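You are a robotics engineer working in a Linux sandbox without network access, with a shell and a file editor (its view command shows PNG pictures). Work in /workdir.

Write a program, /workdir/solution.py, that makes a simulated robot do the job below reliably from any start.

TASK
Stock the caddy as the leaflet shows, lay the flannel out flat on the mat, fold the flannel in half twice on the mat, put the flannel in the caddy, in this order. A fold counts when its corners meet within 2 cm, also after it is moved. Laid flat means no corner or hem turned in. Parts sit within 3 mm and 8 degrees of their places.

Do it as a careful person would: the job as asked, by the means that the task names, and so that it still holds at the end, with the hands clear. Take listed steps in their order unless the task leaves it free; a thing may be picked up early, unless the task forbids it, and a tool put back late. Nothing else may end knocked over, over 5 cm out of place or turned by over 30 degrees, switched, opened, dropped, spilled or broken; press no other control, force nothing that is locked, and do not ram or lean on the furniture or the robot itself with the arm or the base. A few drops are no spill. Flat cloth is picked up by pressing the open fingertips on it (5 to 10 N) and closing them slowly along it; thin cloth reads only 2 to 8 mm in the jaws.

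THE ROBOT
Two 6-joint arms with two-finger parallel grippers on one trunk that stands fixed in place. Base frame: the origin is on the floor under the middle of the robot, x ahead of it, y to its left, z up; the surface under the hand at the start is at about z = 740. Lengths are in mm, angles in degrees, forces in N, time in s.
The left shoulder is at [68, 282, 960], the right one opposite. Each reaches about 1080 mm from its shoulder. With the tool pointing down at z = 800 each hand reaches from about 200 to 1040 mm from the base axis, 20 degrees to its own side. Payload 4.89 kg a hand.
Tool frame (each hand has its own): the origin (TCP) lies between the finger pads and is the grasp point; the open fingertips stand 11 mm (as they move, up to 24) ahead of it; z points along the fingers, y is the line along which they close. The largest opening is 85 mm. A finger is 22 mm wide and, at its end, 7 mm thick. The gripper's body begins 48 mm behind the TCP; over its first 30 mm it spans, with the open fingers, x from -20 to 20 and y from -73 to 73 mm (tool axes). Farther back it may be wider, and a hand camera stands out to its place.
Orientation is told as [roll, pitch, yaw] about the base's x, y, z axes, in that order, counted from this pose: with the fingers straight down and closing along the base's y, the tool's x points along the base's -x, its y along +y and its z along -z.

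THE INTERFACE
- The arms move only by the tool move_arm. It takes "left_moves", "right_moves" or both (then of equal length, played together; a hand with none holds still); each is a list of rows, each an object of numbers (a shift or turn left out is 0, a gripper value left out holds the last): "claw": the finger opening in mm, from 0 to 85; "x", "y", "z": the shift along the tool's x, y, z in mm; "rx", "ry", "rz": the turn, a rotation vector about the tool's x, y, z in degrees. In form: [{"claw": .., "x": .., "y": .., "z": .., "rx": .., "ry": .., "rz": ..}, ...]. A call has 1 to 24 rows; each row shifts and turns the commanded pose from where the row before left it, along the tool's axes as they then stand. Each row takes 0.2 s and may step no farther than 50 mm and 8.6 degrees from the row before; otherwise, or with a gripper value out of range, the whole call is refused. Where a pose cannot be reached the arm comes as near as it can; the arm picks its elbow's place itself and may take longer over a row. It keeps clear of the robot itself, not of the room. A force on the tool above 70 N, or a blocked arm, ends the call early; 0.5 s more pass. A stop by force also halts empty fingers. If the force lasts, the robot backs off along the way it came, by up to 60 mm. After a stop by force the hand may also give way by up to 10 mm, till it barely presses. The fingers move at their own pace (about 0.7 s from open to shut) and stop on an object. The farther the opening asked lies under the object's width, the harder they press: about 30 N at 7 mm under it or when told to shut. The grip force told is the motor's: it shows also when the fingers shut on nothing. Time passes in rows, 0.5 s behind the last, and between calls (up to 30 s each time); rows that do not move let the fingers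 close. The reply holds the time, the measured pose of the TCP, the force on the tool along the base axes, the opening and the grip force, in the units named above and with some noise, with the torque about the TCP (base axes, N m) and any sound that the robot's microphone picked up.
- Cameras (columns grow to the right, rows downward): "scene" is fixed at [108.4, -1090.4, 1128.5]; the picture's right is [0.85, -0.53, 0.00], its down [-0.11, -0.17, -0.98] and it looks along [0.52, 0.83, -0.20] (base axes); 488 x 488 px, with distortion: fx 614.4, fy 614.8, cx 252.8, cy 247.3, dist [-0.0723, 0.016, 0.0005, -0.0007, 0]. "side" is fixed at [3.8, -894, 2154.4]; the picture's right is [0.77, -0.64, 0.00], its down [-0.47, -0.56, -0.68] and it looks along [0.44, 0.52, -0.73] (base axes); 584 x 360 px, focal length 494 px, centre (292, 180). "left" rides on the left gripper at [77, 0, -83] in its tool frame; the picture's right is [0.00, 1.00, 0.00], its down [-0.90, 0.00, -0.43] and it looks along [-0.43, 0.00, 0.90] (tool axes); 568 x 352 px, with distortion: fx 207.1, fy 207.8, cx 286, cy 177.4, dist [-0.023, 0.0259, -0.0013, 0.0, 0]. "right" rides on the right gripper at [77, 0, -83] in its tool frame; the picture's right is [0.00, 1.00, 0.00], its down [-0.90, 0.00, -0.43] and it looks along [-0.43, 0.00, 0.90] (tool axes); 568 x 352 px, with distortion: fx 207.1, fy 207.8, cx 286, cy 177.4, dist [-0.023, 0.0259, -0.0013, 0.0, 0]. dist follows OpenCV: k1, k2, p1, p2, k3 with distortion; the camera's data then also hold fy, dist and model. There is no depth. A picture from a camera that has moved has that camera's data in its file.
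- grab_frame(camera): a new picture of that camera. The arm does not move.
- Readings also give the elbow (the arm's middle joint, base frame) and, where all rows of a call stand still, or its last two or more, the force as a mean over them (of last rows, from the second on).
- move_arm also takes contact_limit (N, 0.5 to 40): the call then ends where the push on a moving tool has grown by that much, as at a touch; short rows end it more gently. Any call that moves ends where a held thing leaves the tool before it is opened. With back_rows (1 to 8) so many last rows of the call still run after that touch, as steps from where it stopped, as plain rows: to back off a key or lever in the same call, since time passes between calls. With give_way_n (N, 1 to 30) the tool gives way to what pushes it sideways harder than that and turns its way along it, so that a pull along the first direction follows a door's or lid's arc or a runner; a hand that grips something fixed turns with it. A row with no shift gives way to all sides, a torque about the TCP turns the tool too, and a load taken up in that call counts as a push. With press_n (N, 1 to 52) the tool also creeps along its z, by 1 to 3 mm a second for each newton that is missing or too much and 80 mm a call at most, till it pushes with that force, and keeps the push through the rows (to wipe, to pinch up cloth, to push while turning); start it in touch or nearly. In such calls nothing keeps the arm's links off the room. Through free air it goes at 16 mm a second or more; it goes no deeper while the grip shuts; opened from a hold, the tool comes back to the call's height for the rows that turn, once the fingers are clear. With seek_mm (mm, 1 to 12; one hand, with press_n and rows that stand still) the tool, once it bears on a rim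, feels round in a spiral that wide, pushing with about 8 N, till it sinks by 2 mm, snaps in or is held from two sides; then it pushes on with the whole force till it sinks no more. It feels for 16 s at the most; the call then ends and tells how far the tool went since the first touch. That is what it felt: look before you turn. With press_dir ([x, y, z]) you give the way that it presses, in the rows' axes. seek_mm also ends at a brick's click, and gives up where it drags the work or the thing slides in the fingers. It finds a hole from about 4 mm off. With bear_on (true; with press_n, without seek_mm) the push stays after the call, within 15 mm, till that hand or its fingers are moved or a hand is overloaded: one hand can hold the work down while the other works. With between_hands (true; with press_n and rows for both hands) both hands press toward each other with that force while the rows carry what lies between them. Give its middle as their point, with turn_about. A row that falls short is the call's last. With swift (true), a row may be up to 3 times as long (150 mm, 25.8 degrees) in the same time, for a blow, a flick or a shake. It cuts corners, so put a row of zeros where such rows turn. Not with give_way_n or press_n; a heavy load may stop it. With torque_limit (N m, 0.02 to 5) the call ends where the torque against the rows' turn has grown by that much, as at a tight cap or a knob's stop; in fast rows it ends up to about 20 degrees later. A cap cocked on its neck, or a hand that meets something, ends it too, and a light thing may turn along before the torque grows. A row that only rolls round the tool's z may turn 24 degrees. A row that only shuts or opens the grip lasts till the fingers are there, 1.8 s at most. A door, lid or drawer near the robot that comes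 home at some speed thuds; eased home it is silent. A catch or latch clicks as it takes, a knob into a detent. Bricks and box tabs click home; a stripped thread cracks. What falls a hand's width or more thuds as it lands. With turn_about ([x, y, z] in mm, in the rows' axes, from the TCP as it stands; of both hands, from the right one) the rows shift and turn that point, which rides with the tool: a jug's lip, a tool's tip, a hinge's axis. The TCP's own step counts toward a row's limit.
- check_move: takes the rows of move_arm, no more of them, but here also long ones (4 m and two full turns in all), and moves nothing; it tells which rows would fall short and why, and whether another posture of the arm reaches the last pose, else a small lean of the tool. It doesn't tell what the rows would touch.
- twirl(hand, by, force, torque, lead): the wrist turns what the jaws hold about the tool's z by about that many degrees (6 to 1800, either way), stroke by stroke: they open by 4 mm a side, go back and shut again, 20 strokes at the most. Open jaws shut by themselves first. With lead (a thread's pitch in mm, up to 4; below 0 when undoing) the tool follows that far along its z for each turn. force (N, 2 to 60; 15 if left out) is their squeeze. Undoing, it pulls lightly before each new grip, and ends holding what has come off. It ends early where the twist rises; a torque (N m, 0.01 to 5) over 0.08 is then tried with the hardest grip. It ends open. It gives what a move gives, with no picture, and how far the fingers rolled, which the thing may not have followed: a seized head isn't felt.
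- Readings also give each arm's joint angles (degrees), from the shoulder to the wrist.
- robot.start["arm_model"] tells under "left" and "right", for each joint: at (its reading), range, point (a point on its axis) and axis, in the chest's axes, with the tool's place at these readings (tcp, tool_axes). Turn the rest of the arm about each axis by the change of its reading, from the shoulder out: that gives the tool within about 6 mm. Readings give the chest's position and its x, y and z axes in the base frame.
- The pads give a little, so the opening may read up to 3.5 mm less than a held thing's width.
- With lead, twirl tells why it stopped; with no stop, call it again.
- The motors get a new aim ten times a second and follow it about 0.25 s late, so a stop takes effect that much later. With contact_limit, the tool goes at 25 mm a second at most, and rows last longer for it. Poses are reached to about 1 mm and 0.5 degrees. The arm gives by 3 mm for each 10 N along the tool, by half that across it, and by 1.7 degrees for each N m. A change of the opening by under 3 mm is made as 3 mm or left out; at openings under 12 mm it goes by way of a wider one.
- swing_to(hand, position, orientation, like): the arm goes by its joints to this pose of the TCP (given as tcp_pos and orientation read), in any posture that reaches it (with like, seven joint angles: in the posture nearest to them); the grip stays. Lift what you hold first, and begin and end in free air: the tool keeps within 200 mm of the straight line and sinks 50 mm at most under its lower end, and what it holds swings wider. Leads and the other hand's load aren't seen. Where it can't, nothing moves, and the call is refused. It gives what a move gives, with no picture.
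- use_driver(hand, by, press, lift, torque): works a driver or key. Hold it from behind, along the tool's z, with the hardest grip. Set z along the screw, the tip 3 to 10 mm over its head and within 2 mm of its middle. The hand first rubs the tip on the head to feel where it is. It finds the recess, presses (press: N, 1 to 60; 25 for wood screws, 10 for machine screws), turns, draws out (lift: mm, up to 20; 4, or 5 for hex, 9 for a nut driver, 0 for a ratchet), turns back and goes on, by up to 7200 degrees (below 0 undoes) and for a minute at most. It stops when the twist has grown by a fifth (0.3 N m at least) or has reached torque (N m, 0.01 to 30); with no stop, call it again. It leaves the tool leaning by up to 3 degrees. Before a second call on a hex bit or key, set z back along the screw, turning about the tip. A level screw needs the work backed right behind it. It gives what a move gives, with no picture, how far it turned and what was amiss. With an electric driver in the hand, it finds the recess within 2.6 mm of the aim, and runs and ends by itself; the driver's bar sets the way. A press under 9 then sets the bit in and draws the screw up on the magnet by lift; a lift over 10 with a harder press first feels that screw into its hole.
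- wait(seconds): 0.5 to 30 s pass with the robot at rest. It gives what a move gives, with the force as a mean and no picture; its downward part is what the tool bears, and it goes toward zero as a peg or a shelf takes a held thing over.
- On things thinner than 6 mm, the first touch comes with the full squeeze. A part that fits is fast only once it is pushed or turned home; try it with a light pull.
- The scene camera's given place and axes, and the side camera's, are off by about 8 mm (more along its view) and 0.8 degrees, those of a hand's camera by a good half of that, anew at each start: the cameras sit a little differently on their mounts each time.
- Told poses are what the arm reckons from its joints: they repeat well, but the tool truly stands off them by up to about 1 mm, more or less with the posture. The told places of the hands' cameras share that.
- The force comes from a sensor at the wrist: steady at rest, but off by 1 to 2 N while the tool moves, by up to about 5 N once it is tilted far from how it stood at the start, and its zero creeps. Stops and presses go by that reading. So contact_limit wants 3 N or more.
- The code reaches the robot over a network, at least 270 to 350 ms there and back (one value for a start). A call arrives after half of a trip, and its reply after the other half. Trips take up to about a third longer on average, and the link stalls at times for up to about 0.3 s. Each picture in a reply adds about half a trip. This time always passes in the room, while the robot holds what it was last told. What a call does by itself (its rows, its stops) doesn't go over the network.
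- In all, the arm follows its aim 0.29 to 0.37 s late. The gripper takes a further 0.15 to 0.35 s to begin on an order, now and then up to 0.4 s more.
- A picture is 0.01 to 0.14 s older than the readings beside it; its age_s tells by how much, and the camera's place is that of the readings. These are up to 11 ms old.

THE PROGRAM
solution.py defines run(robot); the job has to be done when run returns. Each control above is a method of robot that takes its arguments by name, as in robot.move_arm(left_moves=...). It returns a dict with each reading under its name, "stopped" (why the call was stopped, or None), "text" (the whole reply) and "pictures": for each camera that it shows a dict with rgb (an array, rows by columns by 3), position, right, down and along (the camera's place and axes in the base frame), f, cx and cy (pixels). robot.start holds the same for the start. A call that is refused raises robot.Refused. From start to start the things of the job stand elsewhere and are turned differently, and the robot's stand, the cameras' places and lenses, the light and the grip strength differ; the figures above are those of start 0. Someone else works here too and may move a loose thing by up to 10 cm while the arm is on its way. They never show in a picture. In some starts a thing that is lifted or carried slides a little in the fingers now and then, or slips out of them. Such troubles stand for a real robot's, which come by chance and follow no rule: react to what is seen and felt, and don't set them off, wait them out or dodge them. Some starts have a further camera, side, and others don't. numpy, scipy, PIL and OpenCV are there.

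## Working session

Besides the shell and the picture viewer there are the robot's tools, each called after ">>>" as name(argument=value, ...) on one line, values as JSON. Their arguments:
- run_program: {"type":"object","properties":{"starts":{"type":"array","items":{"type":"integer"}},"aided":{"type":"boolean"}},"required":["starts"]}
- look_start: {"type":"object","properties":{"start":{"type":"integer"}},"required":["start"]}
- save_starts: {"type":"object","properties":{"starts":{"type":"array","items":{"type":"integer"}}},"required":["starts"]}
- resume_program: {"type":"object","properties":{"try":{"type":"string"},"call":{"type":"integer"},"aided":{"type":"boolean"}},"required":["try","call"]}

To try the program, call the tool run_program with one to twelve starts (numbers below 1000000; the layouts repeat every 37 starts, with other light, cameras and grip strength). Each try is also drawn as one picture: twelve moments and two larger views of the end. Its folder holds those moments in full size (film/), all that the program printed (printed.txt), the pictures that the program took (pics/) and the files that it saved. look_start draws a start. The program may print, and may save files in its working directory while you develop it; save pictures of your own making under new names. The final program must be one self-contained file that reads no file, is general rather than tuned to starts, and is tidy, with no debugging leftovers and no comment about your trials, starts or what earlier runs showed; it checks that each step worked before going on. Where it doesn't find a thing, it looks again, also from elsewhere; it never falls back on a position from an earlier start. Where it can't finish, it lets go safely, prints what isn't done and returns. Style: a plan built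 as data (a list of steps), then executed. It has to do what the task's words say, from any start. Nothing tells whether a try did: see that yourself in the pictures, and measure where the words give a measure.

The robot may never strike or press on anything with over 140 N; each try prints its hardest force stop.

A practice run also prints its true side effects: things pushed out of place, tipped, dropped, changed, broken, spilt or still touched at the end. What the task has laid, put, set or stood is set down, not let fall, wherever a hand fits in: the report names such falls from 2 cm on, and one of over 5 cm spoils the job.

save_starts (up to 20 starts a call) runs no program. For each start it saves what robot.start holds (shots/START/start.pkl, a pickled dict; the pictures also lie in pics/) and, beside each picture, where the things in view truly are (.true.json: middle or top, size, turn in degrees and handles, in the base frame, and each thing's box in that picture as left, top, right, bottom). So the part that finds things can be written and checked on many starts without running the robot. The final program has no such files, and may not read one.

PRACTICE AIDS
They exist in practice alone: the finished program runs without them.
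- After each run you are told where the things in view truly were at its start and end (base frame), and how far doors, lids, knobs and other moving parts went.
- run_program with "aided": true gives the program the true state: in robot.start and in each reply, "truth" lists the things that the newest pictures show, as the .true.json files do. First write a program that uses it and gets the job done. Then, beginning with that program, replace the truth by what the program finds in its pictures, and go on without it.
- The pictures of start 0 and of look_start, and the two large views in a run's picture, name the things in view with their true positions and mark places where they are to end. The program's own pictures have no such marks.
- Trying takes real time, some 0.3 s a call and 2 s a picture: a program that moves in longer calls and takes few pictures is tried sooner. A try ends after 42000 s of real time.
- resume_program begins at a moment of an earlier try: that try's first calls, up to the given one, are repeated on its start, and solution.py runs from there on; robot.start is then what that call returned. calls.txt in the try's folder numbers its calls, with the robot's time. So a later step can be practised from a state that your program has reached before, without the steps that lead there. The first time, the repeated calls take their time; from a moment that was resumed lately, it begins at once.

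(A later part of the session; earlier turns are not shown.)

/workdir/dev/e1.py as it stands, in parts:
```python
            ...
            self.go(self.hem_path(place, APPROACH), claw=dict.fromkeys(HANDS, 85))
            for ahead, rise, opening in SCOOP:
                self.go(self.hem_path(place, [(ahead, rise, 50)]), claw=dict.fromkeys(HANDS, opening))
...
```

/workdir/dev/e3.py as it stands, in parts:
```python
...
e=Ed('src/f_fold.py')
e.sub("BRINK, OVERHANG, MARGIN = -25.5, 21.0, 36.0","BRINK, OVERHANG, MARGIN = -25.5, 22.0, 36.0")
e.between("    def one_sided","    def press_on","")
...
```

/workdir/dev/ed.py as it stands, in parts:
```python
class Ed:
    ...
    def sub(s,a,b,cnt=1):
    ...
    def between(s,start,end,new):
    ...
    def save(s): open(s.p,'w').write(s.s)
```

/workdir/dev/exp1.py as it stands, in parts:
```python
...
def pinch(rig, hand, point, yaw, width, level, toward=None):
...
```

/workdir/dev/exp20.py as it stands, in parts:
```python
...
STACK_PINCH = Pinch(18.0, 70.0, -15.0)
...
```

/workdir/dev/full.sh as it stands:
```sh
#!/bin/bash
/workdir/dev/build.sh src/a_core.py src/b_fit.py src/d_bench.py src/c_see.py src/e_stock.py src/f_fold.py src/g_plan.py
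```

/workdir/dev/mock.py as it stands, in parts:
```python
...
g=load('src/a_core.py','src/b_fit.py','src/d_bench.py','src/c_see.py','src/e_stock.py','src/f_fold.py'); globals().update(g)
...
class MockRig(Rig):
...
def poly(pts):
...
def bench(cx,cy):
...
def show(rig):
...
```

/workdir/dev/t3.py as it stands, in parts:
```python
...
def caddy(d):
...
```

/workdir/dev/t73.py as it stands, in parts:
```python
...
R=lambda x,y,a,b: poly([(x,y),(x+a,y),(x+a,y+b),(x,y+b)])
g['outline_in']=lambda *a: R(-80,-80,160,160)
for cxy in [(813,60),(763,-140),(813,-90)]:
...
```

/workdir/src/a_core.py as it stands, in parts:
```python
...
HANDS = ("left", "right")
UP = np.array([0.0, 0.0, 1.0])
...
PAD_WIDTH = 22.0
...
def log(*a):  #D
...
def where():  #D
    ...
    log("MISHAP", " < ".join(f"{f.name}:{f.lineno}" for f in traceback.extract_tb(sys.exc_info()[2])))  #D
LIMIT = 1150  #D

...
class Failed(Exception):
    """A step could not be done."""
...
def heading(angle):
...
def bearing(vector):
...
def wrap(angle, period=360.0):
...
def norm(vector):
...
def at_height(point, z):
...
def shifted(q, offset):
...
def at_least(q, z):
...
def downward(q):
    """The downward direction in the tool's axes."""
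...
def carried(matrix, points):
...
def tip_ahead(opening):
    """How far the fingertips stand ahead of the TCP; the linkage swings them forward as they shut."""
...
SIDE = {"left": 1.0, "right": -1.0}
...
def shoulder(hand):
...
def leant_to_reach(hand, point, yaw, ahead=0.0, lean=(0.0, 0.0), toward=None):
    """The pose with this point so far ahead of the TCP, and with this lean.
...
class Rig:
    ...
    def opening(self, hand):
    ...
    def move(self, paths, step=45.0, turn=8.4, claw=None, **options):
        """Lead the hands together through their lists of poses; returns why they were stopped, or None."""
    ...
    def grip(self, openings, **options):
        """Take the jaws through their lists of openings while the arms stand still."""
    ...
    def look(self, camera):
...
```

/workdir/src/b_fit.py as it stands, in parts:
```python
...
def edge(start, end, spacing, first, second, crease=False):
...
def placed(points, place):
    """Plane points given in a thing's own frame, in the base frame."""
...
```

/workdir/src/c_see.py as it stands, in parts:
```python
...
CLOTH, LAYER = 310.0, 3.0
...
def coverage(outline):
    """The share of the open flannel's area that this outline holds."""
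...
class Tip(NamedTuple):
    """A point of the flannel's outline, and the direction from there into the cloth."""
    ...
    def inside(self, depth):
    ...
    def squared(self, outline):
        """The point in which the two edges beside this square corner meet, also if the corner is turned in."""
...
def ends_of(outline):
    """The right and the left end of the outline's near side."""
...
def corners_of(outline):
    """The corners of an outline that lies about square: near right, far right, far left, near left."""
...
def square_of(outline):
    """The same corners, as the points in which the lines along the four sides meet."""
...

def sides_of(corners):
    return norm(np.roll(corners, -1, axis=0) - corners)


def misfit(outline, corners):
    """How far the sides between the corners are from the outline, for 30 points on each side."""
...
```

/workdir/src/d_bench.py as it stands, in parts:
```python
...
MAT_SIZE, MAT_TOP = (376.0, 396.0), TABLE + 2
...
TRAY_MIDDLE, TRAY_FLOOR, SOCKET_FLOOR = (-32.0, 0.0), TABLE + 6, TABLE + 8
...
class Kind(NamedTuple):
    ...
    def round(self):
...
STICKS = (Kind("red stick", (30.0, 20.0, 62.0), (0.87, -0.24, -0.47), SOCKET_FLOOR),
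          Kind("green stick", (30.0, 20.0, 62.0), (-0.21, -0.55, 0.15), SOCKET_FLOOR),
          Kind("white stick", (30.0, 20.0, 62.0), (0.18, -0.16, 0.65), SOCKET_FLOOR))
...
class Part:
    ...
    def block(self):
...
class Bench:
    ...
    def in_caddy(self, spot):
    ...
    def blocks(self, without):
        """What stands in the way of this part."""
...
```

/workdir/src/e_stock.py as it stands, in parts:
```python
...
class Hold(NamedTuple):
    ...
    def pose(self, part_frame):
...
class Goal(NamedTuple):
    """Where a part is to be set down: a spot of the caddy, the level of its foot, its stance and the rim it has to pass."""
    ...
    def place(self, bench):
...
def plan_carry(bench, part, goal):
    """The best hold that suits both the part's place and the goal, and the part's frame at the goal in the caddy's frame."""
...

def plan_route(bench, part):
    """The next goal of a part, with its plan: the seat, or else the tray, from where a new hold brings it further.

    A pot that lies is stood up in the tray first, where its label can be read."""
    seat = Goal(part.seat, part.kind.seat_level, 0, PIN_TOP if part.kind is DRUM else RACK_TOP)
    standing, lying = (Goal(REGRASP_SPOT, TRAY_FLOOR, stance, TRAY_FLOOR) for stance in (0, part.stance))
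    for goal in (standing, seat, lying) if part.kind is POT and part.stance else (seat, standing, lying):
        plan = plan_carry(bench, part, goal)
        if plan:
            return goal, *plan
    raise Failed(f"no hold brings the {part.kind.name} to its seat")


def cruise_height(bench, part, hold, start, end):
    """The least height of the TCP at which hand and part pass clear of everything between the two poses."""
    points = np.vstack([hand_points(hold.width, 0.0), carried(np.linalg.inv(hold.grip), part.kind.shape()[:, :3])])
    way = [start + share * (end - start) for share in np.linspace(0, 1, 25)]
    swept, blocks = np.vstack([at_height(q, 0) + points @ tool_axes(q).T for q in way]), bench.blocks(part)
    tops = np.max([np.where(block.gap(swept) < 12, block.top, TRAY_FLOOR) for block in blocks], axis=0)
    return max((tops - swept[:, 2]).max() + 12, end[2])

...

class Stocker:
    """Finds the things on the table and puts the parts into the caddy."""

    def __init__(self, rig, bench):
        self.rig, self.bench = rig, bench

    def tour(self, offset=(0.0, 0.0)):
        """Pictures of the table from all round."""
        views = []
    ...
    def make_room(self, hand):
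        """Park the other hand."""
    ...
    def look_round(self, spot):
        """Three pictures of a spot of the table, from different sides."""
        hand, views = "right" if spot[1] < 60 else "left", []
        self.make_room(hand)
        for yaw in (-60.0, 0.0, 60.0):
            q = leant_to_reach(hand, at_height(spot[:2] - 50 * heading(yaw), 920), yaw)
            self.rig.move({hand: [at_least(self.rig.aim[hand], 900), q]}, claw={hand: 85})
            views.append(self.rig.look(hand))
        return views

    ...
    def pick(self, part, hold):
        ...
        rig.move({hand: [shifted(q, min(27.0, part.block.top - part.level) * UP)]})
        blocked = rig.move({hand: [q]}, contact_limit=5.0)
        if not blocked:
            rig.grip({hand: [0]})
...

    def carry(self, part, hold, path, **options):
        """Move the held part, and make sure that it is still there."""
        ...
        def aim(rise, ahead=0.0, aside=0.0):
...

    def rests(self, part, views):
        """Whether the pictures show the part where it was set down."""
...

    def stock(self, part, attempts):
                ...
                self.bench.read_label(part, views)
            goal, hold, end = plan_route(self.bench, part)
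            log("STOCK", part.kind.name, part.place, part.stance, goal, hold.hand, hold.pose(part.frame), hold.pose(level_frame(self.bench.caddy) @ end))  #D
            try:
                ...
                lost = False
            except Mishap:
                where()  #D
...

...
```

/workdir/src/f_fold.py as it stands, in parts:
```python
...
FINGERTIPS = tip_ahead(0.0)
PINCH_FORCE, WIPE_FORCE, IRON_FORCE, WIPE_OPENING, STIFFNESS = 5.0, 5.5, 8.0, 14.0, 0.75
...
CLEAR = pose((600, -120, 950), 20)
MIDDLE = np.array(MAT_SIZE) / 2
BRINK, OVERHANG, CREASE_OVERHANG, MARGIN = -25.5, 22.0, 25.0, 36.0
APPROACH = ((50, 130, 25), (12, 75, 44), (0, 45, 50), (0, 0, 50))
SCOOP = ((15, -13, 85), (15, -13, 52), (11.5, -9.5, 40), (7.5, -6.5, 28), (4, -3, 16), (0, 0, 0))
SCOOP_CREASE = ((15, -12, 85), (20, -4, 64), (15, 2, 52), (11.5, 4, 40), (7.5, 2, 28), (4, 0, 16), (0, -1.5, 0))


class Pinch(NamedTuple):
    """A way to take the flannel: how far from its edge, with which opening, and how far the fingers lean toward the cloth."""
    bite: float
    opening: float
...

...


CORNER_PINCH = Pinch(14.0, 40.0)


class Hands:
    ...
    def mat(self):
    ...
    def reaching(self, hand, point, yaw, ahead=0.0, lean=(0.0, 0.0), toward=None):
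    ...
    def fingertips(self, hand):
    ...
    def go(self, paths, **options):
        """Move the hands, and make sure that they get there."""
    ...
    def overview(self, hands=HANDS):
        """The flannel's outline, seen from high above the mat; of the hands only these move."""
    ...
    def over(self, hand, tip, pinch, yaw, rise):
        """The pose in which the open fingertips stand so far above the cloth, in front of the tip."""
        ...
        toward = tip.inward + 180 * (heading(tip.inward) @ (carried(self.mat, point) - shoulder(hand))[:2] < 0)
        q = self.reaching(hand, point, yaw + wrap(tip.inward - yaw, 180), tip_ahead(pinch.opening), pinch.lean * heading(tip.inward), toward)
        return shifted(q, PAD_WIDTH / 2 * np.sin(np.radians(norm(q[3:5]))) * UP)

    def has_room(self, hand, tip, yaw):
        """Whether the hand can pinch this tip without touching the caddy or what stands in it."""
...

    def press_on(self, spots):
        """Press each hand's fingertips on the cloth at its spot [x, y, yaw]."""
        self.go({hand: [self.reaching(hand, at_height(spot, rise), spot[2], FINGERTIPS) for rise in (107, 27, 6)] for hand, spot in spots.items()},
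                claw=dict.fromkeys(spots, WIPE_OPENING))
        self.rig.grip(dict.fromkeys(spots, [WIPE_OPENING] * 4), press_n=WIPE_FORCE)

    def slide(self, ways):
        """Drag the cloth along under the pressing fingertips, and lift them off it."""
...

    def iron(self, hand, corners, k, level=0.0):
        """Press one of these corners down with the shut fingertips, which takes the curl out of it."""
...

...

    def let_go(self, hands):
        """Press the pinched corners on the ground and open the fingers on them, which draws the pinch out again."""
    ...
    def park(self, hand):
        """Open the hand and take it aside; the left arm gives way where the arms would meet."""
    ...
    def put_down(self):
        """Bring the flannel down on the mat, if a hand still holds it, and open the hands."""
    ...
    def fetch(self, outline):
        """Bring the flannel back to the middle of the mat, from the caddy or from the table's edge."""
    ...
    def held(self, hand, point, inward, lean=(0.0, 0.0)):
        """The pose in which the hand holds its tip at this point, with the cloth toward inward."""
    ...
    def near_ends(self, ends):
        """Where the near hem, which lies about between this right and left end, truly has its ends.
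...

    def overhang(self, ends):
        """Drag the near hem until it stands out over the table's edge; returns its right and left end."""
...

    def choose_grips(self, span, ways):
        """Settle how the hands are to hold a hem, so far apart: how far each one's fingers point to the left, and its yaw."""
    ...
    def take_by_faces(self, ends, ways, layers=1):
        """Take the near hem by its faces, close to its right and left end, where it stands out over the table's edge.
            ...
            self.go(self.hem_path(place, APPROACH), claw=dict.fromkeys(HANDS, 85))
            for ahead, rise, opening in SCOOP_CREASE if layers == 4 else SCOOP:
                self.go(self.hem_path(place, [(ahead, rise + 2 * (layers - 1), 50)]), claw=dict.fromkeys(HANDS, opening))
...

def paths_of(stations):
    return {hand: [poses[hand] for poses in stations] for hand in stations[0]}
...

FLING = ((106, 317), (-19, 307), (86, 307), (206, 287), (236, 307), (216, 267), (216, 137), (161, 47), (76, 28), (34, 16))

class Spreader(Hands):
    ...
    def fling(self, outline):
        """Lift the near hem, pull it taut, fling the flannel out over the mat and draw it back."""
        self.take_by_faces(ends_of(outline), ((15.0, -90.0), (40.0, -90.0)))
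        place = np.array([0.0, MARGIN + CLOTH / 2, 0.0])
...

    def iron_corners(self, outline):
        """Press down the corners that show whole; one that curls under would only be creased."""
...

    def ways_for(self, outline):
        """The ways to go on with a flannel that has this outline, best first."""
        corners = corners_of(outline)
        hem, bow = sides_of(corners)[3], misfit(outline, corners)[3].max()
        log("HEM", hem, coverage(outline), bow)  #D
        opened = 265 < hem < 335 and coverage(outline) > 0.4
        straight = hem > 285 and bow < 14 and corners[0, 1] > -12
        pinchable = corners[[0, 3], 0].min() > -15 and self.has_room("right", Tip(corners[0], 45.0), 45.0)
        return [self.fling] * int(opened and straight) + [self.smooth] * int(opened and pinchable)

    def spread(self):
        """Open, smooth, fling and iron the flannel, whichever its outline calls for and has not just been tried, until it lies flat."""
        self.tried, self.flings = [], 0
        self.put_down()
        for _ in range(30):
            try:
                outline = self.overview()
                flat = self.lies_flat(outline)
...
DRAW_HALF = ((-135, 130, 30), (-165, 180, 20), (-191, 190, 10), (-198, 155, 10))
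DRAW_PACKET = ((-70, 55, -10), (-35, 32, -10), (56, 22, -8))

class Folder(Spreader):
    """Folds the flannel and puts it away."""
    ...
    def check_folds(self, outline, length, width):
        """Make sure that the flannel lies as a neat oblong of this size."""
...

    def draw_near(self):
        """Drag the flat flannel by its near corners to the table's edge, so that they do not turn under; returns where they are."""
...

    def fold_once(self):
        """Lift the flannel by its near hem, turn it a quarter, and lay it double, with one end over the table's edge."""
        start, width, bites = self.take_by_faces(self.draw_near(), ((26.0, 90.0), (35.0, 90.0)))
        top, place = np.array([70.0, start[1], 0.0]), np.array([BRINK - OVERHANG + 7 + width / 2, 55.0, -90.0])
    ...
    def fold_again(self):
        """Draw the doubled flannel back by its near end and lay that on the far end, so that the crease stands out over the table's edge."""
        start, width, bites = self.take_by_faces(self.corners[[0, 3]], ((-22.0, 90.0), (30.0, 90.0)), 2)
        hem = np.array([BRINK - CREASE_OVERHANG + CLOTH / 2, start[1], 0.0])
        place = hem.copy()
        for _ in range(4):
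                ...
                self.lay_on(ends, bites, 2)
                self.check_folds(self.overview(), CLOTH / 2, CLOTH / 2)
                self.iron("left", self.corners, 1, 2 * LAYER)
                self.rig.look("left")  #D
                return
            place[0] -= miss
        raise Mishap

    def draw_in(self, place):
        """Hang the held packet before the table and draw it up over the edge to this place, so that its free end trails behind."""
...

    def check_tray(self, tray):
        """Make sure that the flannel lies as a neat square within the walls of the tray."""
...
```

```bash
cd /workdir; cat dev/ed.py; grep -n "class Block" -A22 src/b_fit.py; cat dev/build.sh
```

```text
class Ed:
    def __init__(s,p): s.p='/workdir/'+p; s.s=open(s.p).read()
    def sub(s,a,b,cnt=1):
        assert a in s.s, a
        s.s=s.s.replace(a,b,cnt)
    def between(s,start,end,new):
        i=s.s.index(start); j=s.s.index(end,i)
        s.s=s.s[:i]+new+s.s[j:]
    def save(s): open(s.p,'w').write(s.s)
48:class Block(NamedTuple):
49-    """The room that a thing takes up: an upright box, grown sideways by the rounding."""
50-    place: np.ndarray
51-    size: tuple
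52-    top: float
53-    rounding: float = 0.0
54-    bottom: float = 0.0
55-
56-    def local(self, points):
57-        return (points[..., :2] - self.place[:2]) @ np.array([heading(self.place[2]), heading(self.place[2] + 90)]).T
58-
59-    def gap(self, points):
60-        """How far the points lie outside its footprint (negative inside)."""
61-        beyond = np.abs(self.local(points)) - np.array(self.size) / 2
62-        return norm(np.maximum(beyond, 0)) + np.minimum(beyond.max(axis=-1), 0) - self.rounding
63-
64-    def hides(self, eye, points):
65-        half = np.array(self.size) / 2 + self.rounding
66-        start = np.concatenate([self.local(points), points[..., 2:]], axis=-1)
67-        ray = at_height(self.local(eye), eye[2]) - start + 1e-6
68-        low, high = (np.array([*-half, self.bottom]) - start) / ray, (np.array([*half, self.top - 0.5]) - start) / ray
69-        return np.maximum(np.minimum(low, high).max(axis=-1), 0) < np.maximum(low, high).min(axis=-1)
70-
#!/bin/bash
cd /workdir; cat "$@" > solution.py; python3 -m py_compile solution.py && date
```

```bash
cd /workdir/dev; cat > e55.py <<'E'
from ed import Ed
e=Ed('src/f_fold.py')
e.sub("BRINK, OVERHANG, CREASE_OVERHANG, MARGIN = -25.5, 22.0, 25.0, 36.0","BRINK, OVERHANG, MARGIN = -25.5, 22.0, 36.0")
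e.between("SCOOP_CREASE =","\n\nclass Pinch","")
e.sub("CORNER_PINCH = Pinch(14.0, 40.0)\n","CORNER_PINCH, STACK_PINCH = Pinch(14.0, 40.0), Pinch(18.0, 70.0, -15.0)\n")
e.sub('''        q = self.reaching(hand, point, yaw + wrap(tip.inward - yaw, 180), tip_ahead(pinch.opening), pinch.lean * heading(tip.inward), toward)
        return shifted(q, PAD_WIDTH / 2 * np.sin(np.radians(norm(q[3:5]))) * UP)
''','''        return on_edge(self.reaching(hand, point, yaw + wrap(tip.inward - yaw, 180), tip_ahead(pinch.opening), pinch.lean * heading(tip.inward), toward))
''')
e.sub('''def paths_of(stations):''','''def on_edge(q):
    """The pose raised so that the lowest edge of the leaning fingertips stands where their middle stood."""
    return shifted(q, PAD_WIDTH / 2 * np.sin(np.radians(norm(q[3:5]))) * UP)


def paths_of(stations):''')
e.between("    def press_on(self, spots):","        self.rig.grip(dict.fromkeys(spots, [WIPE_OPENING]",'''    def press_on(self, spots):
        """Press each hand's fingertips on the cloth at its spot [x, y, yaw]; they come in at a slant, which lays a raised corner down."""
        self.go({hand: [self.reaching(hand, at_height(spot[:2] + ahead * heading(spot[2]), rise), spot[2], FINGERTIPS)
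                        for ahead, rise in ((16, 107), (16, 27), (5, 12), (0, 6))] for hand, spot in spots.items()}, claw=dict.fromkeys(spots, WIPE_OPENING))
''')
e.between("    def iron(self, hand, corners","    def let_go(self",'''    def stroke(self, hand, corners, k, stations, level=0.0):
        """Lead the shut fingertips outward over one of these corners; a station is a depth from the corner and a rise."""
        tip = inward_from(corners, k)
        path = [on_edge(self.reaching(hand, at_height(tip.inside(depth), level + rise), wrap(tip.inward, 180), FINGERTIPS)) for depth, rise in stations]
        self.go({hand: [at_least(self.rig.aim[hand], 850), shifted(path[0], 55 * UP), path[0]]}, claw={hand: 0})
        self.go({hand: path[1:]}, step=10)

    def iron(self, hand, corners, k, level=0.0):
        """Press one of these corners down, which takes the curl out of it."""
        self.stroke(hand, corners, k, ((34, 24), (12, 6)), level)
        self.rig.grip({hand: [0] * 4}, press_n=IRON_FORCE, press_dir=downward(self.rig.aim[hand]))
        self.go({hand: [shifted(self.rig.aim[hand], 50 * UP)]}, step=25)

''')
e.between("    def overhang(self, ends):","    def choose_grips",'''    def draw_near(self, ends):
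        """Drag the near hem by its ends to the table's edge, so that they do not turn under; returns where they are."""
        hands, slack = HANDS[::-1], np.clip(CLOTH - (ends[1, 1] - ends[0, 1]), 0, 16)
        if ends[:, 0].max() < BRINK + 12:
            return ends
        self.press_on({hand: (max(x + 16, 4), y - SIDE[hand] * 16, -45 * SIDE[hand]) for hand, (x, y) in zip(hands, ends)})
        self.slide({hand: (min(BRINK - x, 0), SIDE[hand] * (1 + slack / 2)) for hand, x in zip(hands, ends[:, 0])})
        return np.minimum(ends, (BRINK, np.inf))

    def overhang(self, ends):
        """Push the near hem on until it stands out over the table's edge; returns its right and left end."""
        hands = HANDS[::-1]
        for behind, inset, share in ((52, 32, 1.0), (56, 32, 0.7), (64, 45, 0.7)):
            misses, slack = BRINK - OVERHANG - ends[:, 0], np.clip(CLOTH - norm(ends[1] - ends[0]), 0, 16)
            if misses.min() > -7.5 and misses.max() < 7:
                break
            ways = np.where(misses > 4, misses + 4, share * misses)
            spots = {hand: (max(x + behind, 40 if way > 0 else 12), y - SIDE[hand] * inset, -45 * SIDE[hand]) for hand, (x, y), way in zip(hands, ends, ways)}
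            self.press_on(spots)
            self.slide({hand: (max(way, -8 - spots[hand][0]), SIDE[hand] * slack / 2) for hand, way in zip(hands, ways)})
            ends = self.near_ends(ends + np.outer(misses, (1, 0)))
        return ends

''')
e.sub("in SCOOP_CREASE if layers == 4 else SCOOP:","in SCOOP:")
e.sub("self.take_by_faces(ends_of(outline), (","self.take_by_faces(self.draw_near(ends_of(outline)), (")
e.between("    def iron_corners(self","    def ways_for",'''    def brush_corners(self, outline):
        """Sweep outward over the corners that do not show whole; that turns back those that stand up or lie on top."""
        self.park("right")
        for k, gap in enumerate(misfit(outline, self.corners)[:, 0]):
            if gap > WHOLE:
                low = 11.0 if gap < 10.5 else 4.5
                log("BRUSH", k, gap)  #D
                self.stroke("left", self.corners, k, ((2 * gap + 20, 24), (2 * gap + 20, low), (2 * gap + 9, low), (2 * gap - 9, 12), (-6, low + 2), (-6, 30)))

    def iron_corners(self, outline):
        """Press down the corners that show whole; one that curls under would only be creased."""
        self.park("right")
        for k in np.flatnonzero(misfit(outline, self.corners)[:, 0] < WHOLE + 1):
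            log("IRON", k)  #D
            self.iron("left", self.corners, k)

    def corner_gaps(self, outline):
        """How much each corner lacks, if the flannel lies square and with straight hems; else None."""
        if coverage(outline) < 0.9:
            return None
        self.corners = square_of(outline)
        sides, strays = sides_of(self.corners), misfit(outline, self.corners)
        log("FLAT?", coverage(outline), sides, strays[:, 5:-4].max(), strays[:, 0])  #D
        square = sides.min() > CLOTH - 7 and sides.max() < CLOTH + 16 and strays[:, 5:-4].max() < 9.7
        return strays[:, 0] if square else None

''')
e.between("    def ways_for(self","    def spread(self",'''    def ways_for(self, outline):
        """The ways to go on with a flannel that has this outline, best first; none if it lies flat."""
        gaps, corners, ironed = self.corner_gaps(outline), corners_of(outline), self.iron_corners in self.tried
        whole = gaps is not None and gaps.max() < 9.7 + 1.5 * ironed + 2.5 * (self.flings > 5)
        if whole and ironed:
            return []
        hem, bow = sides_of(corners)[3], misfit(outline, corners)[3].max()
        log("HEM", hem, coverage(outline), bow)  #D
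        opened = 265 < hem < 335 and coverage(outline) > 0.4
        pinchable = corners[[0, 3], 0].min() > -15 and self.has_room("right", Tip(corners[0], 45.0), 45.0)
        suits = {self.brush_corners: gaps is not None and WHOLE < gaps.max() < 24,
                 self.iron_corners: whole,
                 self.fling: opened and hem > 285 and bow < 14 and corners[0, 1] > -12,
                 self.smooth: opened and pinchable}
        return [way for way in suits if suits[way] and way not in self.tried] + [self.open_up]

''')
e.between('        """Open, smooth, fling and iron','            except Mishap:','''        """Open, smooth, fling, brush and iron the flannel, whichever its outline calls for and has not just been tried, until it lies flat."""
        self.tried, self.flings = [], 0
        self.put_down()
        for _ in range(40):
            try:
                outline = self.overview()
                ways = self.ways_for(outline)
                if not ways:
                    return
                if self.rig.reading["t"] > LIMIT and ways[0] not in (self.brush_corners, self.iron_corners): raise Failed("LIMIT")  #D
                self.tried.append(ways[0])
                ways[0](outline)
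''')
e.sub("FLING = ((106","WHOLE = 6.0\nFLING = ((106")
e.sub("DRAW_PACKET = ((-70, 55, -10), (-35, 32, -10), (56, 22, -8))","LIFT_STACK = ((25, 50), (60, 140), (90, 230))\nLAY_STACK = ((-135, 240), (-135, 215), (-120, 190), (-70, 160), (10, 92), (60, 44), (92, 12))")
e.between("    def draw_near(self):","    def fold_once","")
e.sub("self.take_by_faces(self.draw_near(), (","self.take_by_faces(self.draw_near(self.corners[[0, 3]]), (")
e.sub('''and lay that on the far end, so that the crease stands out over the table's edge."""''','''and lay that on the far end, as far in on the mat as the right arm reaches."""''')
e.sub('''        hem = np.array([BRINK - CREASE_OVERHANG + CLOTH / 2, start[1], 0.0])
''','''        hem = np.array([CLOTH / 2 + 5, start[1], 0.0])
        hem[0] -= max(norm((carried(self.mat, hem) - shoulder("right"))[:2]) - 1040, 0)
''')
e.sub("((-22.0, 90.0), (30.0, 90.0)), 2)","((-22.0, 90.0), (34.0, 90.0)), 2)")
e.sub('''                self.check_folds(self.overview(), CLOTH / 2, CLOTH / 2)
                self.iron("left", self.corners, 1, 2 * LAYER)
                self.rig.look("left")  #D
                return
''','''                self.check_folds(self.overview(), CLOTH / 2, CLOTH / 2)
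                return self.iron("left", self.corners, 1, 2 * LAYER)
''')
e.between("    def draw_in(self","    def check_tray",'''    def take_stack(self, tip):
        """Take the corner in which all four layers end, by shutting the fingers on it from both sides."""
        rig = self.rig
        self.go({"left": [at_least(rig.aim["left"], 880)] + [self.over("left", tip, STACK_PINCH, 0.0, rise) for rise in (130, 75)]},
                claw={"left": STACK_PINCH.opening})
        tip = tip._replace(point=tip.squared(self.outline("left", tip.point, 90)))
        self.go({"left": [self.over("left", tip, STACK_PINCH, 0.0, rise) for rise in (45, 15, -2)]})
        rig.grip({"left": STACK_PINCH.opening * np.clip(np.arange(7, -3, -1) / 5, 0, 1)}, press_n=PINCH_FORCE, press_dir=downward(rig.aim["left"]))
        log("HOLDS stack", rig.opening("left"))  #D
        self.reversed["left"] = 180.0 * (abs(wrap(tip.inward - rig.aim["left"][5])) > 90)
        return tip

    def stow(self):
        """Lift the folded flannel by its open corner and lay it along the diagonal of the caddy's tray."""
        rig, tray, outward = self.rig, self.bench.in_caddy(TRAY_MIDDLE), heading(-45)
        tray = at_height(carried(np.linalg.inv(self.mat), at_height(tray, MAT_TOP)), tray[2] - self.bench.mat[2])
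        self.check_folds(self.overview(), CLOTH / 2, CLOTH / 2)
        self.park("right")
        tip = self.take_stack(inward_from(self.corners, 1))
        self.carry({"left": [self.held("left", at_height(tip.inside(depth), rise), 135, 25 * outward) for depth, rise in LIFT_STACK]}, step=25)
        rig.look("scene")  #D
        self.carry({"left": [self.held("left", at_height(tray[:2] + way * outward, rise), 135, 15 * outward) for way, rise in LAY_STACK]}, step=20)
        rig.grip({"left": [55]})
        self.go({"left": [shifted(rig.aim["left"], 80 * UP)]}, step=25)
        self.check_tray(tray)
        self.iron("right", np.array([placed(corner, tray) for corner in self.corners]), 1, TRAY_FLOOR - MAT_TOP + 2 * LAYER)
        self.check_tray(tray)

''')
e.save()
e=Ed('src/c_see.py')
e.sub('''def sides_of(corners):''','''def inward_from(corners, k):
    """The tip at one of these corners."""
    return Tip(corners[k], bearing(corners.mean(axis=0) - corners[k]))


def sides_of(corners):''')
e.save()
e=Ed('src/e_stock.py')
e.sub('''def plan_route(bench, part):
    """The next goal of a part, with its plan: the seat, or else the tray, from where a new hold brings it further.
''','''def plan_route(bench, part):
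    """The next goal of a part, with its plan: the seat, or else the tray, from where a new hold brings it further; None if no hold suits.
''')
e.sub('''            return goal, *plan
    raise Failed(f"no hold brings the {part.kind.name} to its seat")
''','''            return goal, *plan
    return None


def way_out(bench, part):
    """The shift along the ground that takes the part farthest from its neighbours."""
    ways = 40 * heading(np.arange(0, 360, 15)).T
    stops = part.place[:2] + np.array([0.2, 0.6, 1.0])[:, None, None] * ways
    room = np.min([block.gap(stops) for block in bench.blocks(part)], axis=0)
    return ways[np.minimum(room, 60).sum(axis=0).argmax()]
''')
e.sub('''    def rests(self, part, views):''','''    def nudge(self, part):
        """Drag a part that no hold suits into the open, under the shut fingertips."""
        rig, hand, way = self.rig, nearer_hand(part.place), at_height(way_out(self.bench, part), 0)
        top = leant_to_reach(hand, at_height(part.place, part.block.top), 0.0, tip_ahead(0.0))
        log("NUDGE", part.kind.name, part.place, part.stance, way)  #D
        self.make_room(hand)
        if not rig.move({hand: [at_least(rig.aim[hand], 900), at_least(top, 900), shifted(top, 15 * UP)]}, claw={hand: 0}):
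            rig.move({hand: [shifted(top, -3 * UP)]}, contact_limit=3.0)
            rig.move({hand: [shifted(rig.aim[hand], way)]}, step=6, press_n=4.0, press_dir=downward(top))
        rig.move({hand: [at_least(rig.aim[hand], 870)]})

    def rests(self, part, views):''')
e.sub('''        hand, views = "right" if spot[1] < 60 else "left", []''','''        hand, views = nearer_hand(spot), []''')
e.sub('''class Stocker:''','''def nearer_hand(spot):
    return "right" if spot[1] < 60 else "left"


class Stocker:''')
e.sub('''            goal, hold, end = plan_route(self.bench, part)
''','''            route = plan_route(self.bench, part)
            if part.stance and part.kind in STICKS and not hasattr(self, "nudged"): self.nudged = route = None  #D
            if route is None:
                self.nudge(part)
                lost = True
                continue
            goal, hold, end = route
''')
e.save()
E
python e55.py; cd ..; sed -i 's/^LIMIT = 1150/LIMIT = 1100/' src/a_core.py; dev/full.sh; grep -h "^STOCK" runs/053*/log.txt | awk '{print $2,$3}' | sort | uniq -c; grep -h "^STOCK" runs/053*/log.txt | grep -E "stick \[[^]]*\] [12]" | cut -c1-90
```

```text
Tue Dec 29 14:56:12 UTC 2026
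     28 felt drum
     13 green stick
     13 polish pot
     13 red stick
     17 white stick
STOCK red stick [ 937.6 -275.1   51.3] 2 Goal(spot=(118.0, 94.0), level=748.0, stance=0, r
STOCK white stick [ 823.8 -265.7  120.7] 2 Goal(spot=(118.0, 22.0), level=748.0, stance=0,
STOCK white stick [ 823.5 -266.2  119.9] 2 Goal(spot=(118.0, 22.0), level=748.0, stance=0,
STOCK white stick [ 823.4 -266.4  120.2] 2 Goal(spot=(118.0, 22.0), level=748.0, stance=0,
STOCK white stick [ 823.5 -266.2  119.9] 2 Goal(spot=(118.0, 22.0), level=748.0, stance=0,
```

```bash
cd /workdir; f=$(grep -l "STOCK white stick \[ 823.8" runs/053*/log.txt); echo $f; grep -n -A200 "STOCK white stick \[ 823.8" $f | grep -v -E "candidate|match" | head -60 | cut -c1-260
```

```text
runs/053_start2/log.txt
222:STOCK white stick [ 823.8 -265.7  120.7] 2 Goal(spot=(118.0, 22.0), level=748.0, stance=0, rim=767.7) right [ 811.3 -244.7  769.9   16.4  -27.5  -59.3] [880.7 -35.7 803.4  -0.3  58.  -89.7]
223-   t 176.0 w 13 n 19   R [ 811.9 -244.9  881.    16.5  -27.7  -59.4] F[-0.1  0.2 -0.3] o85.3 g0.0
224-   pic 40 right [[810, 418, 760], [731, 365, 743], [647, 274, 743], [788, 316, 743]] 809.0 0.18
226-   t 177.8 w 3 n 1   R [ 811.4 -245.9  837.9   15.9  -27.6  -59.8] F[ 0.  -0.2 -0.5] o85.3 g0.1
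227-   pic 41 right [[810, 418, 760], [731, 365, 743], [647, 274, 743], [788, 316, 743]] 809.0 0.18
229-   t 180.1 w 4 n 1   R [ 811.5 -245.8  838.2   15.9  -27.6  -59.8] F[-0.1 -0.4 -0.5] o42.0 g0.1
230-   t 181.4 w 3 n 2   R [ 811.4 -245.9  790.    16.4  -27.6  -60. ] F[ 0.  -0.2  0.2] o42.0 g0.0
231-   t 183.5 w 4 n 1 {'contact_limit': 5.0} stopped in row 1 (right hand): the force on the tool changed by as much as was asked; the commanded pose now lies on the row's line, as far along as t R [ 811.9 -245.7  773.3   16.4  -27.5  -60. ] F[-0.3  0.  -0.2]
232-   t 184.6 w 2 n 1   R [ 811.9 -245.6  773.3   16.4  -27.6  -60. ] F[ 0.  -0.1 -0.1] o42.0 g0.1
233-   t 186.2 w 5 n 3   R [ 812.2 -245.3  869.6   16.3  -27.5  -60. ] F[ 0.6  0.3 -0.8] o42.0 g0.1
234-MISHAP stock:1231 < pick:1137
235-   t 188.3 w 5 n 6   R [ 798.8 -222.3  921.     0.     0.   -60.2] F[ 0.4 -0.1 -0.4] o85.3 g0.1
236-   pic 42 right [[810, 418, 760], [731, 365, 743], [647, 274, 743], [788, 316, 743]] 809.0 0.18
237-   t 191.5 w 5 n 9   R [ 773.7 -266.4  919.4    0.1   -0.1   -0.1] F[ 0.3  0.2 -0.2] o85.3 g0.0
238-   pic 43 right [[810, 418, 760], [731, 365, 743], [647, 274, 743], [788, 316, 743]] 809.0 0.18
239-   t 194.7 w 5 n 9   R [ 799.3 -310.   920.3   -0.3    0.1   60.2] F[-0.4  0.2 -0.3] o85.3 g0.0
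240-   pic 44 right [[810, 418, 760], [731, 365, 743], [647, 274, 743], [788, 316, 743]] 809.0 0.18
266-STOCK white stick [ 823.5 -266.2  119.9] 2 Goal(spot=(118.0, 22.0), level=748.0, stance=0, rim=767.7) right [ 811.3 -245.   769.9   16.   -27.7  -60.1] [880.7 -35.7 803.4  -0.3  58.  -89.7]
267-   t 202.6 w 24 n 19   R [ 810.7 -245.6  879.7   15.8  -27.6  -60.1] F[-0.4 -0.6 -0.2] o85.3 g0.1
268-   pic 45 right [[810, 418, 760], [731, 365, 743], [647, 274, 743], [788, 316, 743]] 809.0 0.18
270-   t 204.2 w 2 n 1   R [ 812.1 -245.   838.3   16.2  -28.1  -60.2] F[-0.7  0.2 -0.7] o85.3 g0.0
271-   pic 46 right [[810, 418, 760], [731, 365, 743], [647, 274, 743], [788, 316, 743]] 809.0 0.18
273-   t 206.5 w 3 n 1   R [ 812.1 -245.3  837.9   16.1  -28.   -60.1] F[-0.4  0.  -0.5] o41.6 g0.1
274-   t 208.1 w 3 n 2   R [ 811.3 -244.7  790.2   15.8  -27.8  -60.1] F[ 0.3  0.1 -0.2] o41.6 g0.1
275-   t 210.0 w 4 n 1 {'contact_limit': 5.0} stopped in row 1 (right hand): the force on the tool changed by as much as was asked; the commanded pose now lies on the row's line, as far along as t R [ 811.9 -244.8  773.    15.8  -27.7  -60.1] F[0.1 0.  0. ] o4
276-   t 211.2 w 3 n 1   R [ 811.7 -244.8  773.    15.7  -27.8  -60.1] F[ 0.2  0.2 -0.4] o41.6 g0.0
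277-   t 212.7 w 3 n 3   R [ 811.2 -245.   870.1   15.7  -27.7  -60. ] F[ 0.4 -0.2 -0.8] o41.6 g0.1
278-MISHAP stock:1231 < pick:1137
279-   t 214.9 w 4 n 6   R [ 797.3 -223.2  920.6    0.     0.   -60.1] F[ 0.   0.3 -0.7] o84.8 g0.1
280-   pic 47 right [[810, 418, 760], [731, 365, 743], [647, 274, 743], [788, 316, 743]] 809.0 0.18
281-   t 218.1 w 5 n 9   R [ 773.8 -267.4  919.6    0.1    0.3    0.1] F[ 0.1  0.3 -0.5] o84.8 g0.1
282-   pic 48 right [[810, 418, 760], [731, 365, 743], [647, 274, 743], [788, 316, 743]] 809.0 0.18
283-   t 221.4 w 8 n 9   R [ 798.8 -309.3  920.7    0.    -0.4   60.3] F[ 0.3  0.7 -0.1] o84.8 g0.1
284-   pic 49 right [[810, 418, 760], [731, 365, 743], [647, 274, 743], [788, 316, 743]] 809.0 0.18
310-STOCK white stick [ 823.4 -266.4  120.2] 2 Goal(spot=(118.0, 22.0), level=748.0, stance=0, rim=767.7) right [ 811.1 -245.2  769.9   16.1  -27.7  -59.8] [880.7 -35.7 803.4  -0.3  58.  -89.7]
311-   t 229.2 w 12 n 19   R [ 811.  -245.1  879.8   16.   -27.8  -59.8] F[ 0.1 -0.2 -0.8] o84.8 g0.1
312-   pic 50 right [[810, 418, 760], [731, 365, 743], [647, 274, 743], [788, 316, 743]] 809.0 0.18
314-   t 231.1 w 3 n 1   R [ 812.1 -245.6  838.    16.   -27.8  -59.8] F[-0.1 -0.4 -0.9] o84.8 g0.1
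315-   pic 51 right [[810, 418, 760], [731, 365, 743], [647, 274, 743], [788, 316, 743]] 809.0 0.18
317-   t 233.3 w 4 n 1   R [ 811.8 -245.4  838.3   16.   -27.8  -59.8] F[ 0.1 -0.5 -0.9] o42.0 g0.1
318-   t 234.7 w 3 n 2   R [ 812.  -245.6  789.4   15.9  -27.5  -60.4] F[ 0.  -0.2 -0.4] o42.0 g0.2
319-   t 236.7 w 4 n 1 {'contact_limit': 5.0} stopped in row 1 (right hand): the force on the tool changed by as much as was asked; the commanded pose now lies on the row's line, as far along as t R [ 812.7 -245.4  772.6   16.   -27.5  -60.4] F[ 0.1  0.  -0.1]
320-   t 237.9 w 3 n 1   R [ 812.6 -245.4  772.7   16.   -27.5  -60.4] F[ 0.3 -0.1  0.1] o42.4 g0.1
321-   t 239.4 w 4 n 3   R [ 812.2 -245.3  870.3   16.   -27.4  -60.4] F[-0.4 -0.2 -1.2] o42.4 g0.1
322-MISHAP stock:1231 < pick:1137
323-   t 241.5 w 4 n 6   R [ 798.4 -222.8  920.5    0.    -0.1  -60. ] F[ 0.3  0.2 -0.3] o85.3 g0.1
324-   pic 52 right [[810, 418, 760], [731, 365, 743], [647, 274, 743], [788, 316, 743]] 809.0 0.18
325-   t 244.7 w 6 n 9   R [ 772.8 -266.5  919.     0.1   -0.1    0.3] F[ 0.1  0.1 -0.3] o85.3 g0.1
326-   pic 53 right [[810, 418, 760], [731, 365, 743], [647, 274, 743], [788, 316, 743]] 809.0 0.18
327-   t 248.1 w 6 n 9   R [ 799.7 -309.4  920.7    0.    -0.1   60. ] F[ 0.3  0.3 -0.2] o85.3 g0.0
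328-   pic 54 right [[810, 418, 760], [731, 365, 743], [647, 274, 743], [788, 316, 743]] 809.0 0.18
354-STOCK white stick [ 823.5 -266.2  119.9] 2 Goal(spot=(118.0, 22.0), level=748.0, stance=0, rim=767.7) right [ 811.3 -245.   769.9   16.   -27.7  -60.1] [880.7 -35.7 803.4  -0.3  58.  -89.7]
355-   t 255.7 w 16 n 19   R [ 810.8 -246.2  880.    15.8  -27.9  -60.2] F[-0.4  0.  -0.7] o85.3 g0.0
356-   pic 55 right [[810, 418, 760], [731, 365, 743], [647, 274, 743], [788, 316, 743]] 809.0 0.18
358-   t 257.6 w 4 n 1   R [ 812.  -245.5  837.3   16.2  -27.5  -59.7] F[ 0.3 -0.3 -1. ] o85.3 g0.1
359-   pic 56 right [[810, 418, 760], [731, 365, 743], [647, 274, 743], [788, 316, 743]] 809.0 0.18
361-   t 260.5 w 8 n 1   R [ 812.  -245.7  837.6   16.2  -27.5  -59.8] F[-0.1 -0.3 -0.5] o42.4 g0.0
362-   t 261.8 w 3 n 2   R [ 811.7 -245.7  790.1   16.2  -27.5  -59.8] F[-0.6  0.  -0.5] o42.4 g0.1
363-   t 263.4 w 4 n 1 {'contact_limit': 5.0}  R [ 811.9 -245.7  770.3   16.2  -27.5  -59.8] F[ 0.  -0.5 -0.7] o42.4 g0.0
364-   t 265.5 w 6 n 1   R [ 812.  -245.5  770.5   16.   -27.7  -59.8] F[ 0.2 -0.4 -0.3] o30.0 g23.4
```

```bash
cd /workdir/dev; cat > e56.py <<'E'
from ed import Ed
e=Ed('src/e_stock.py')
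e.sub("blocked = rig.move({hand: [q]}, contact_limit=5.0)\n","blocked = rig.move({hand: [q]}, contact_limit=5.0) and rig.pose(hand)[2] - q[2] > 5\n")
e.sub('''            if part.stance and part.kind in STICKS and not hasattr(self, "nudged"): self.nudged = route = None  #D
''','''            if self.bench.caddy[1] < -120 and part is self.bench.parts[1] and not hasattr(self, "nudged"):  #D
                if part.stance: self.nudged = route = None  #D
                else: route = next(((goal, *plan) for goal in (Goal((20.0, 0.0), TRAY_FLOOR, 2, TRAY_FLOOR), Goal((20.0, 0.0), TRAY_FLOOR, 1, TRAY_FLOOR)) for plan in [plan_carry(self.bench, part, goal)] if plan), route)  #D
''')
e.save()
E
python e56.py; cat > t55.py <<'E'
from mock import *
g['where']=lambda: print(traceback.format_exc())
Tip.refound=lambda s,o: s; Tip.squared=lambda s,o: s.point
R=lambda x,y,a,b: poly([(x,y),(x+a,y),(x+a,y+b),(x,y+b)])
g['outline_in']=lambda *a: R(-80,-80,160,160)
cut=lambda c: poly([(20,35+c),(20+c,35),(330-c,35),(330,35+c),(330,345-c),(330-c,345),(20+c,345),(20,345-c)])
for cxy in [(813,-40),(813,60),(763,-140),(763,60),(813,-90),(813,10),(763,-40)]:
    rig=MockRig(); b=bench(*cxy); f=Folder(rig,b)
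    outs=[]; last=[None]
    def outline(h,s,half):
        if half==460: last[0]=outs.pop(0); return last[0]
        if half==230: return R(s[0]-2,35,300,310) if last[0][:,1].max()>300 else last[0]
        if half==110: return R(s[0],s[1],10,10)
        return R(-45.5,35,310,310)
    f.outline=outline
    rig.q['left']=f.reaching("left",(140,180,360),0.0); rig.q['right']=CLEAR.copy(); rig.aim=dict(rig.q)
    x=-20 if cxy==(813,60) else 3
    outs[:]=[R(30,35,220,310),cut(22),R(20,35,310,310),R(20,35,310,310), R(-49,52,310,158),R(x,55,158,158),R(x,55,158,158)]
    print(cxy); f.spread(); f.fold_once(); f.fold_again(); f.stow()
    f.fetch(R(56,-227,160,160))
    show(rig)
    print('   t',round(rig.reading['t']))
E
python t55.py
```

```text
(813, -40)
   take_stack<stow gap 448 spare 83 roll 38 reg 0.99 lean 15 rows 23 caddy 44 low -6 bend 144 body 464
   t 314
(813, 60)
   stroke<iron<iron_corners<spread gap 450 spare 1 roll 68 reg 1.00 lean 1 rows 64 caddy 34 low 5 bend 137 body 464
   release_hem<lay_on<fold_again gap 75 spare -70 roll 77 reg 0.74 lean 42 rows 10 caddy 9 low 11 bend 111 body 617
   take_stack<stow gap 452 spare 93 roll 47 reg 0.98 lean 14 rows 23 caddy 44 low -6 bend 147 body 464
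   t 318
(763, -140)
   stroke<iron<iron_corners<spread gap 336 spare 2 roll 66 reg 1.00 lean 4 rows 64 caddy 35 low 5 bend 142 body 452
   take_stack<stow gap 411 spare 103 roll 30 reg 0.99 lean 15 rows 23 caddy 44 low -6 bend 147 body 464
   t 313
(763, 60)
   take_by_faces<fold_again gap 75 spare 16 roll 62 reg 0.69 lean 57 rows 28 caddy 37 low 1 bend 228 body 207
   take_stack<stow gap 452 spare 136 roll 47 reg 0.98 lean 15 rows 23 caddy 44 low -6 bend 150 body 464
   t 317
(813, -90)
   take_stack<stow gap 439 spare 74 roll 34 reg 0.99 lean 15 rows 23 caddy 44 low -6 bend 143 body 464
   t 314
(813, 10)
   stroke<iron<iron_corners<spread gap 445 spare 2 roll 64 reg 1.00 lean 3 rows 64 caddy 34 low 5 bend 138 body 464
   release_hem<lay_on<fold_again gap 75 spare -64 roll 80 reg 0.75 lean 42 rows 10 caddy 9 low 11 bend 105 body 655
   take_stack<stow gap 451 spare 89 roll 42 reg 0.98 lean 15 rows 23 caddy 44 low -6 bend 145 body 464
   t 316
(763, -40)
   take_stack<stow gap 448 spare 125 roll 38 reg 0.99 lean 15 rows 23 caddy 44 low -6 bend 149 body 464
   t 314
```

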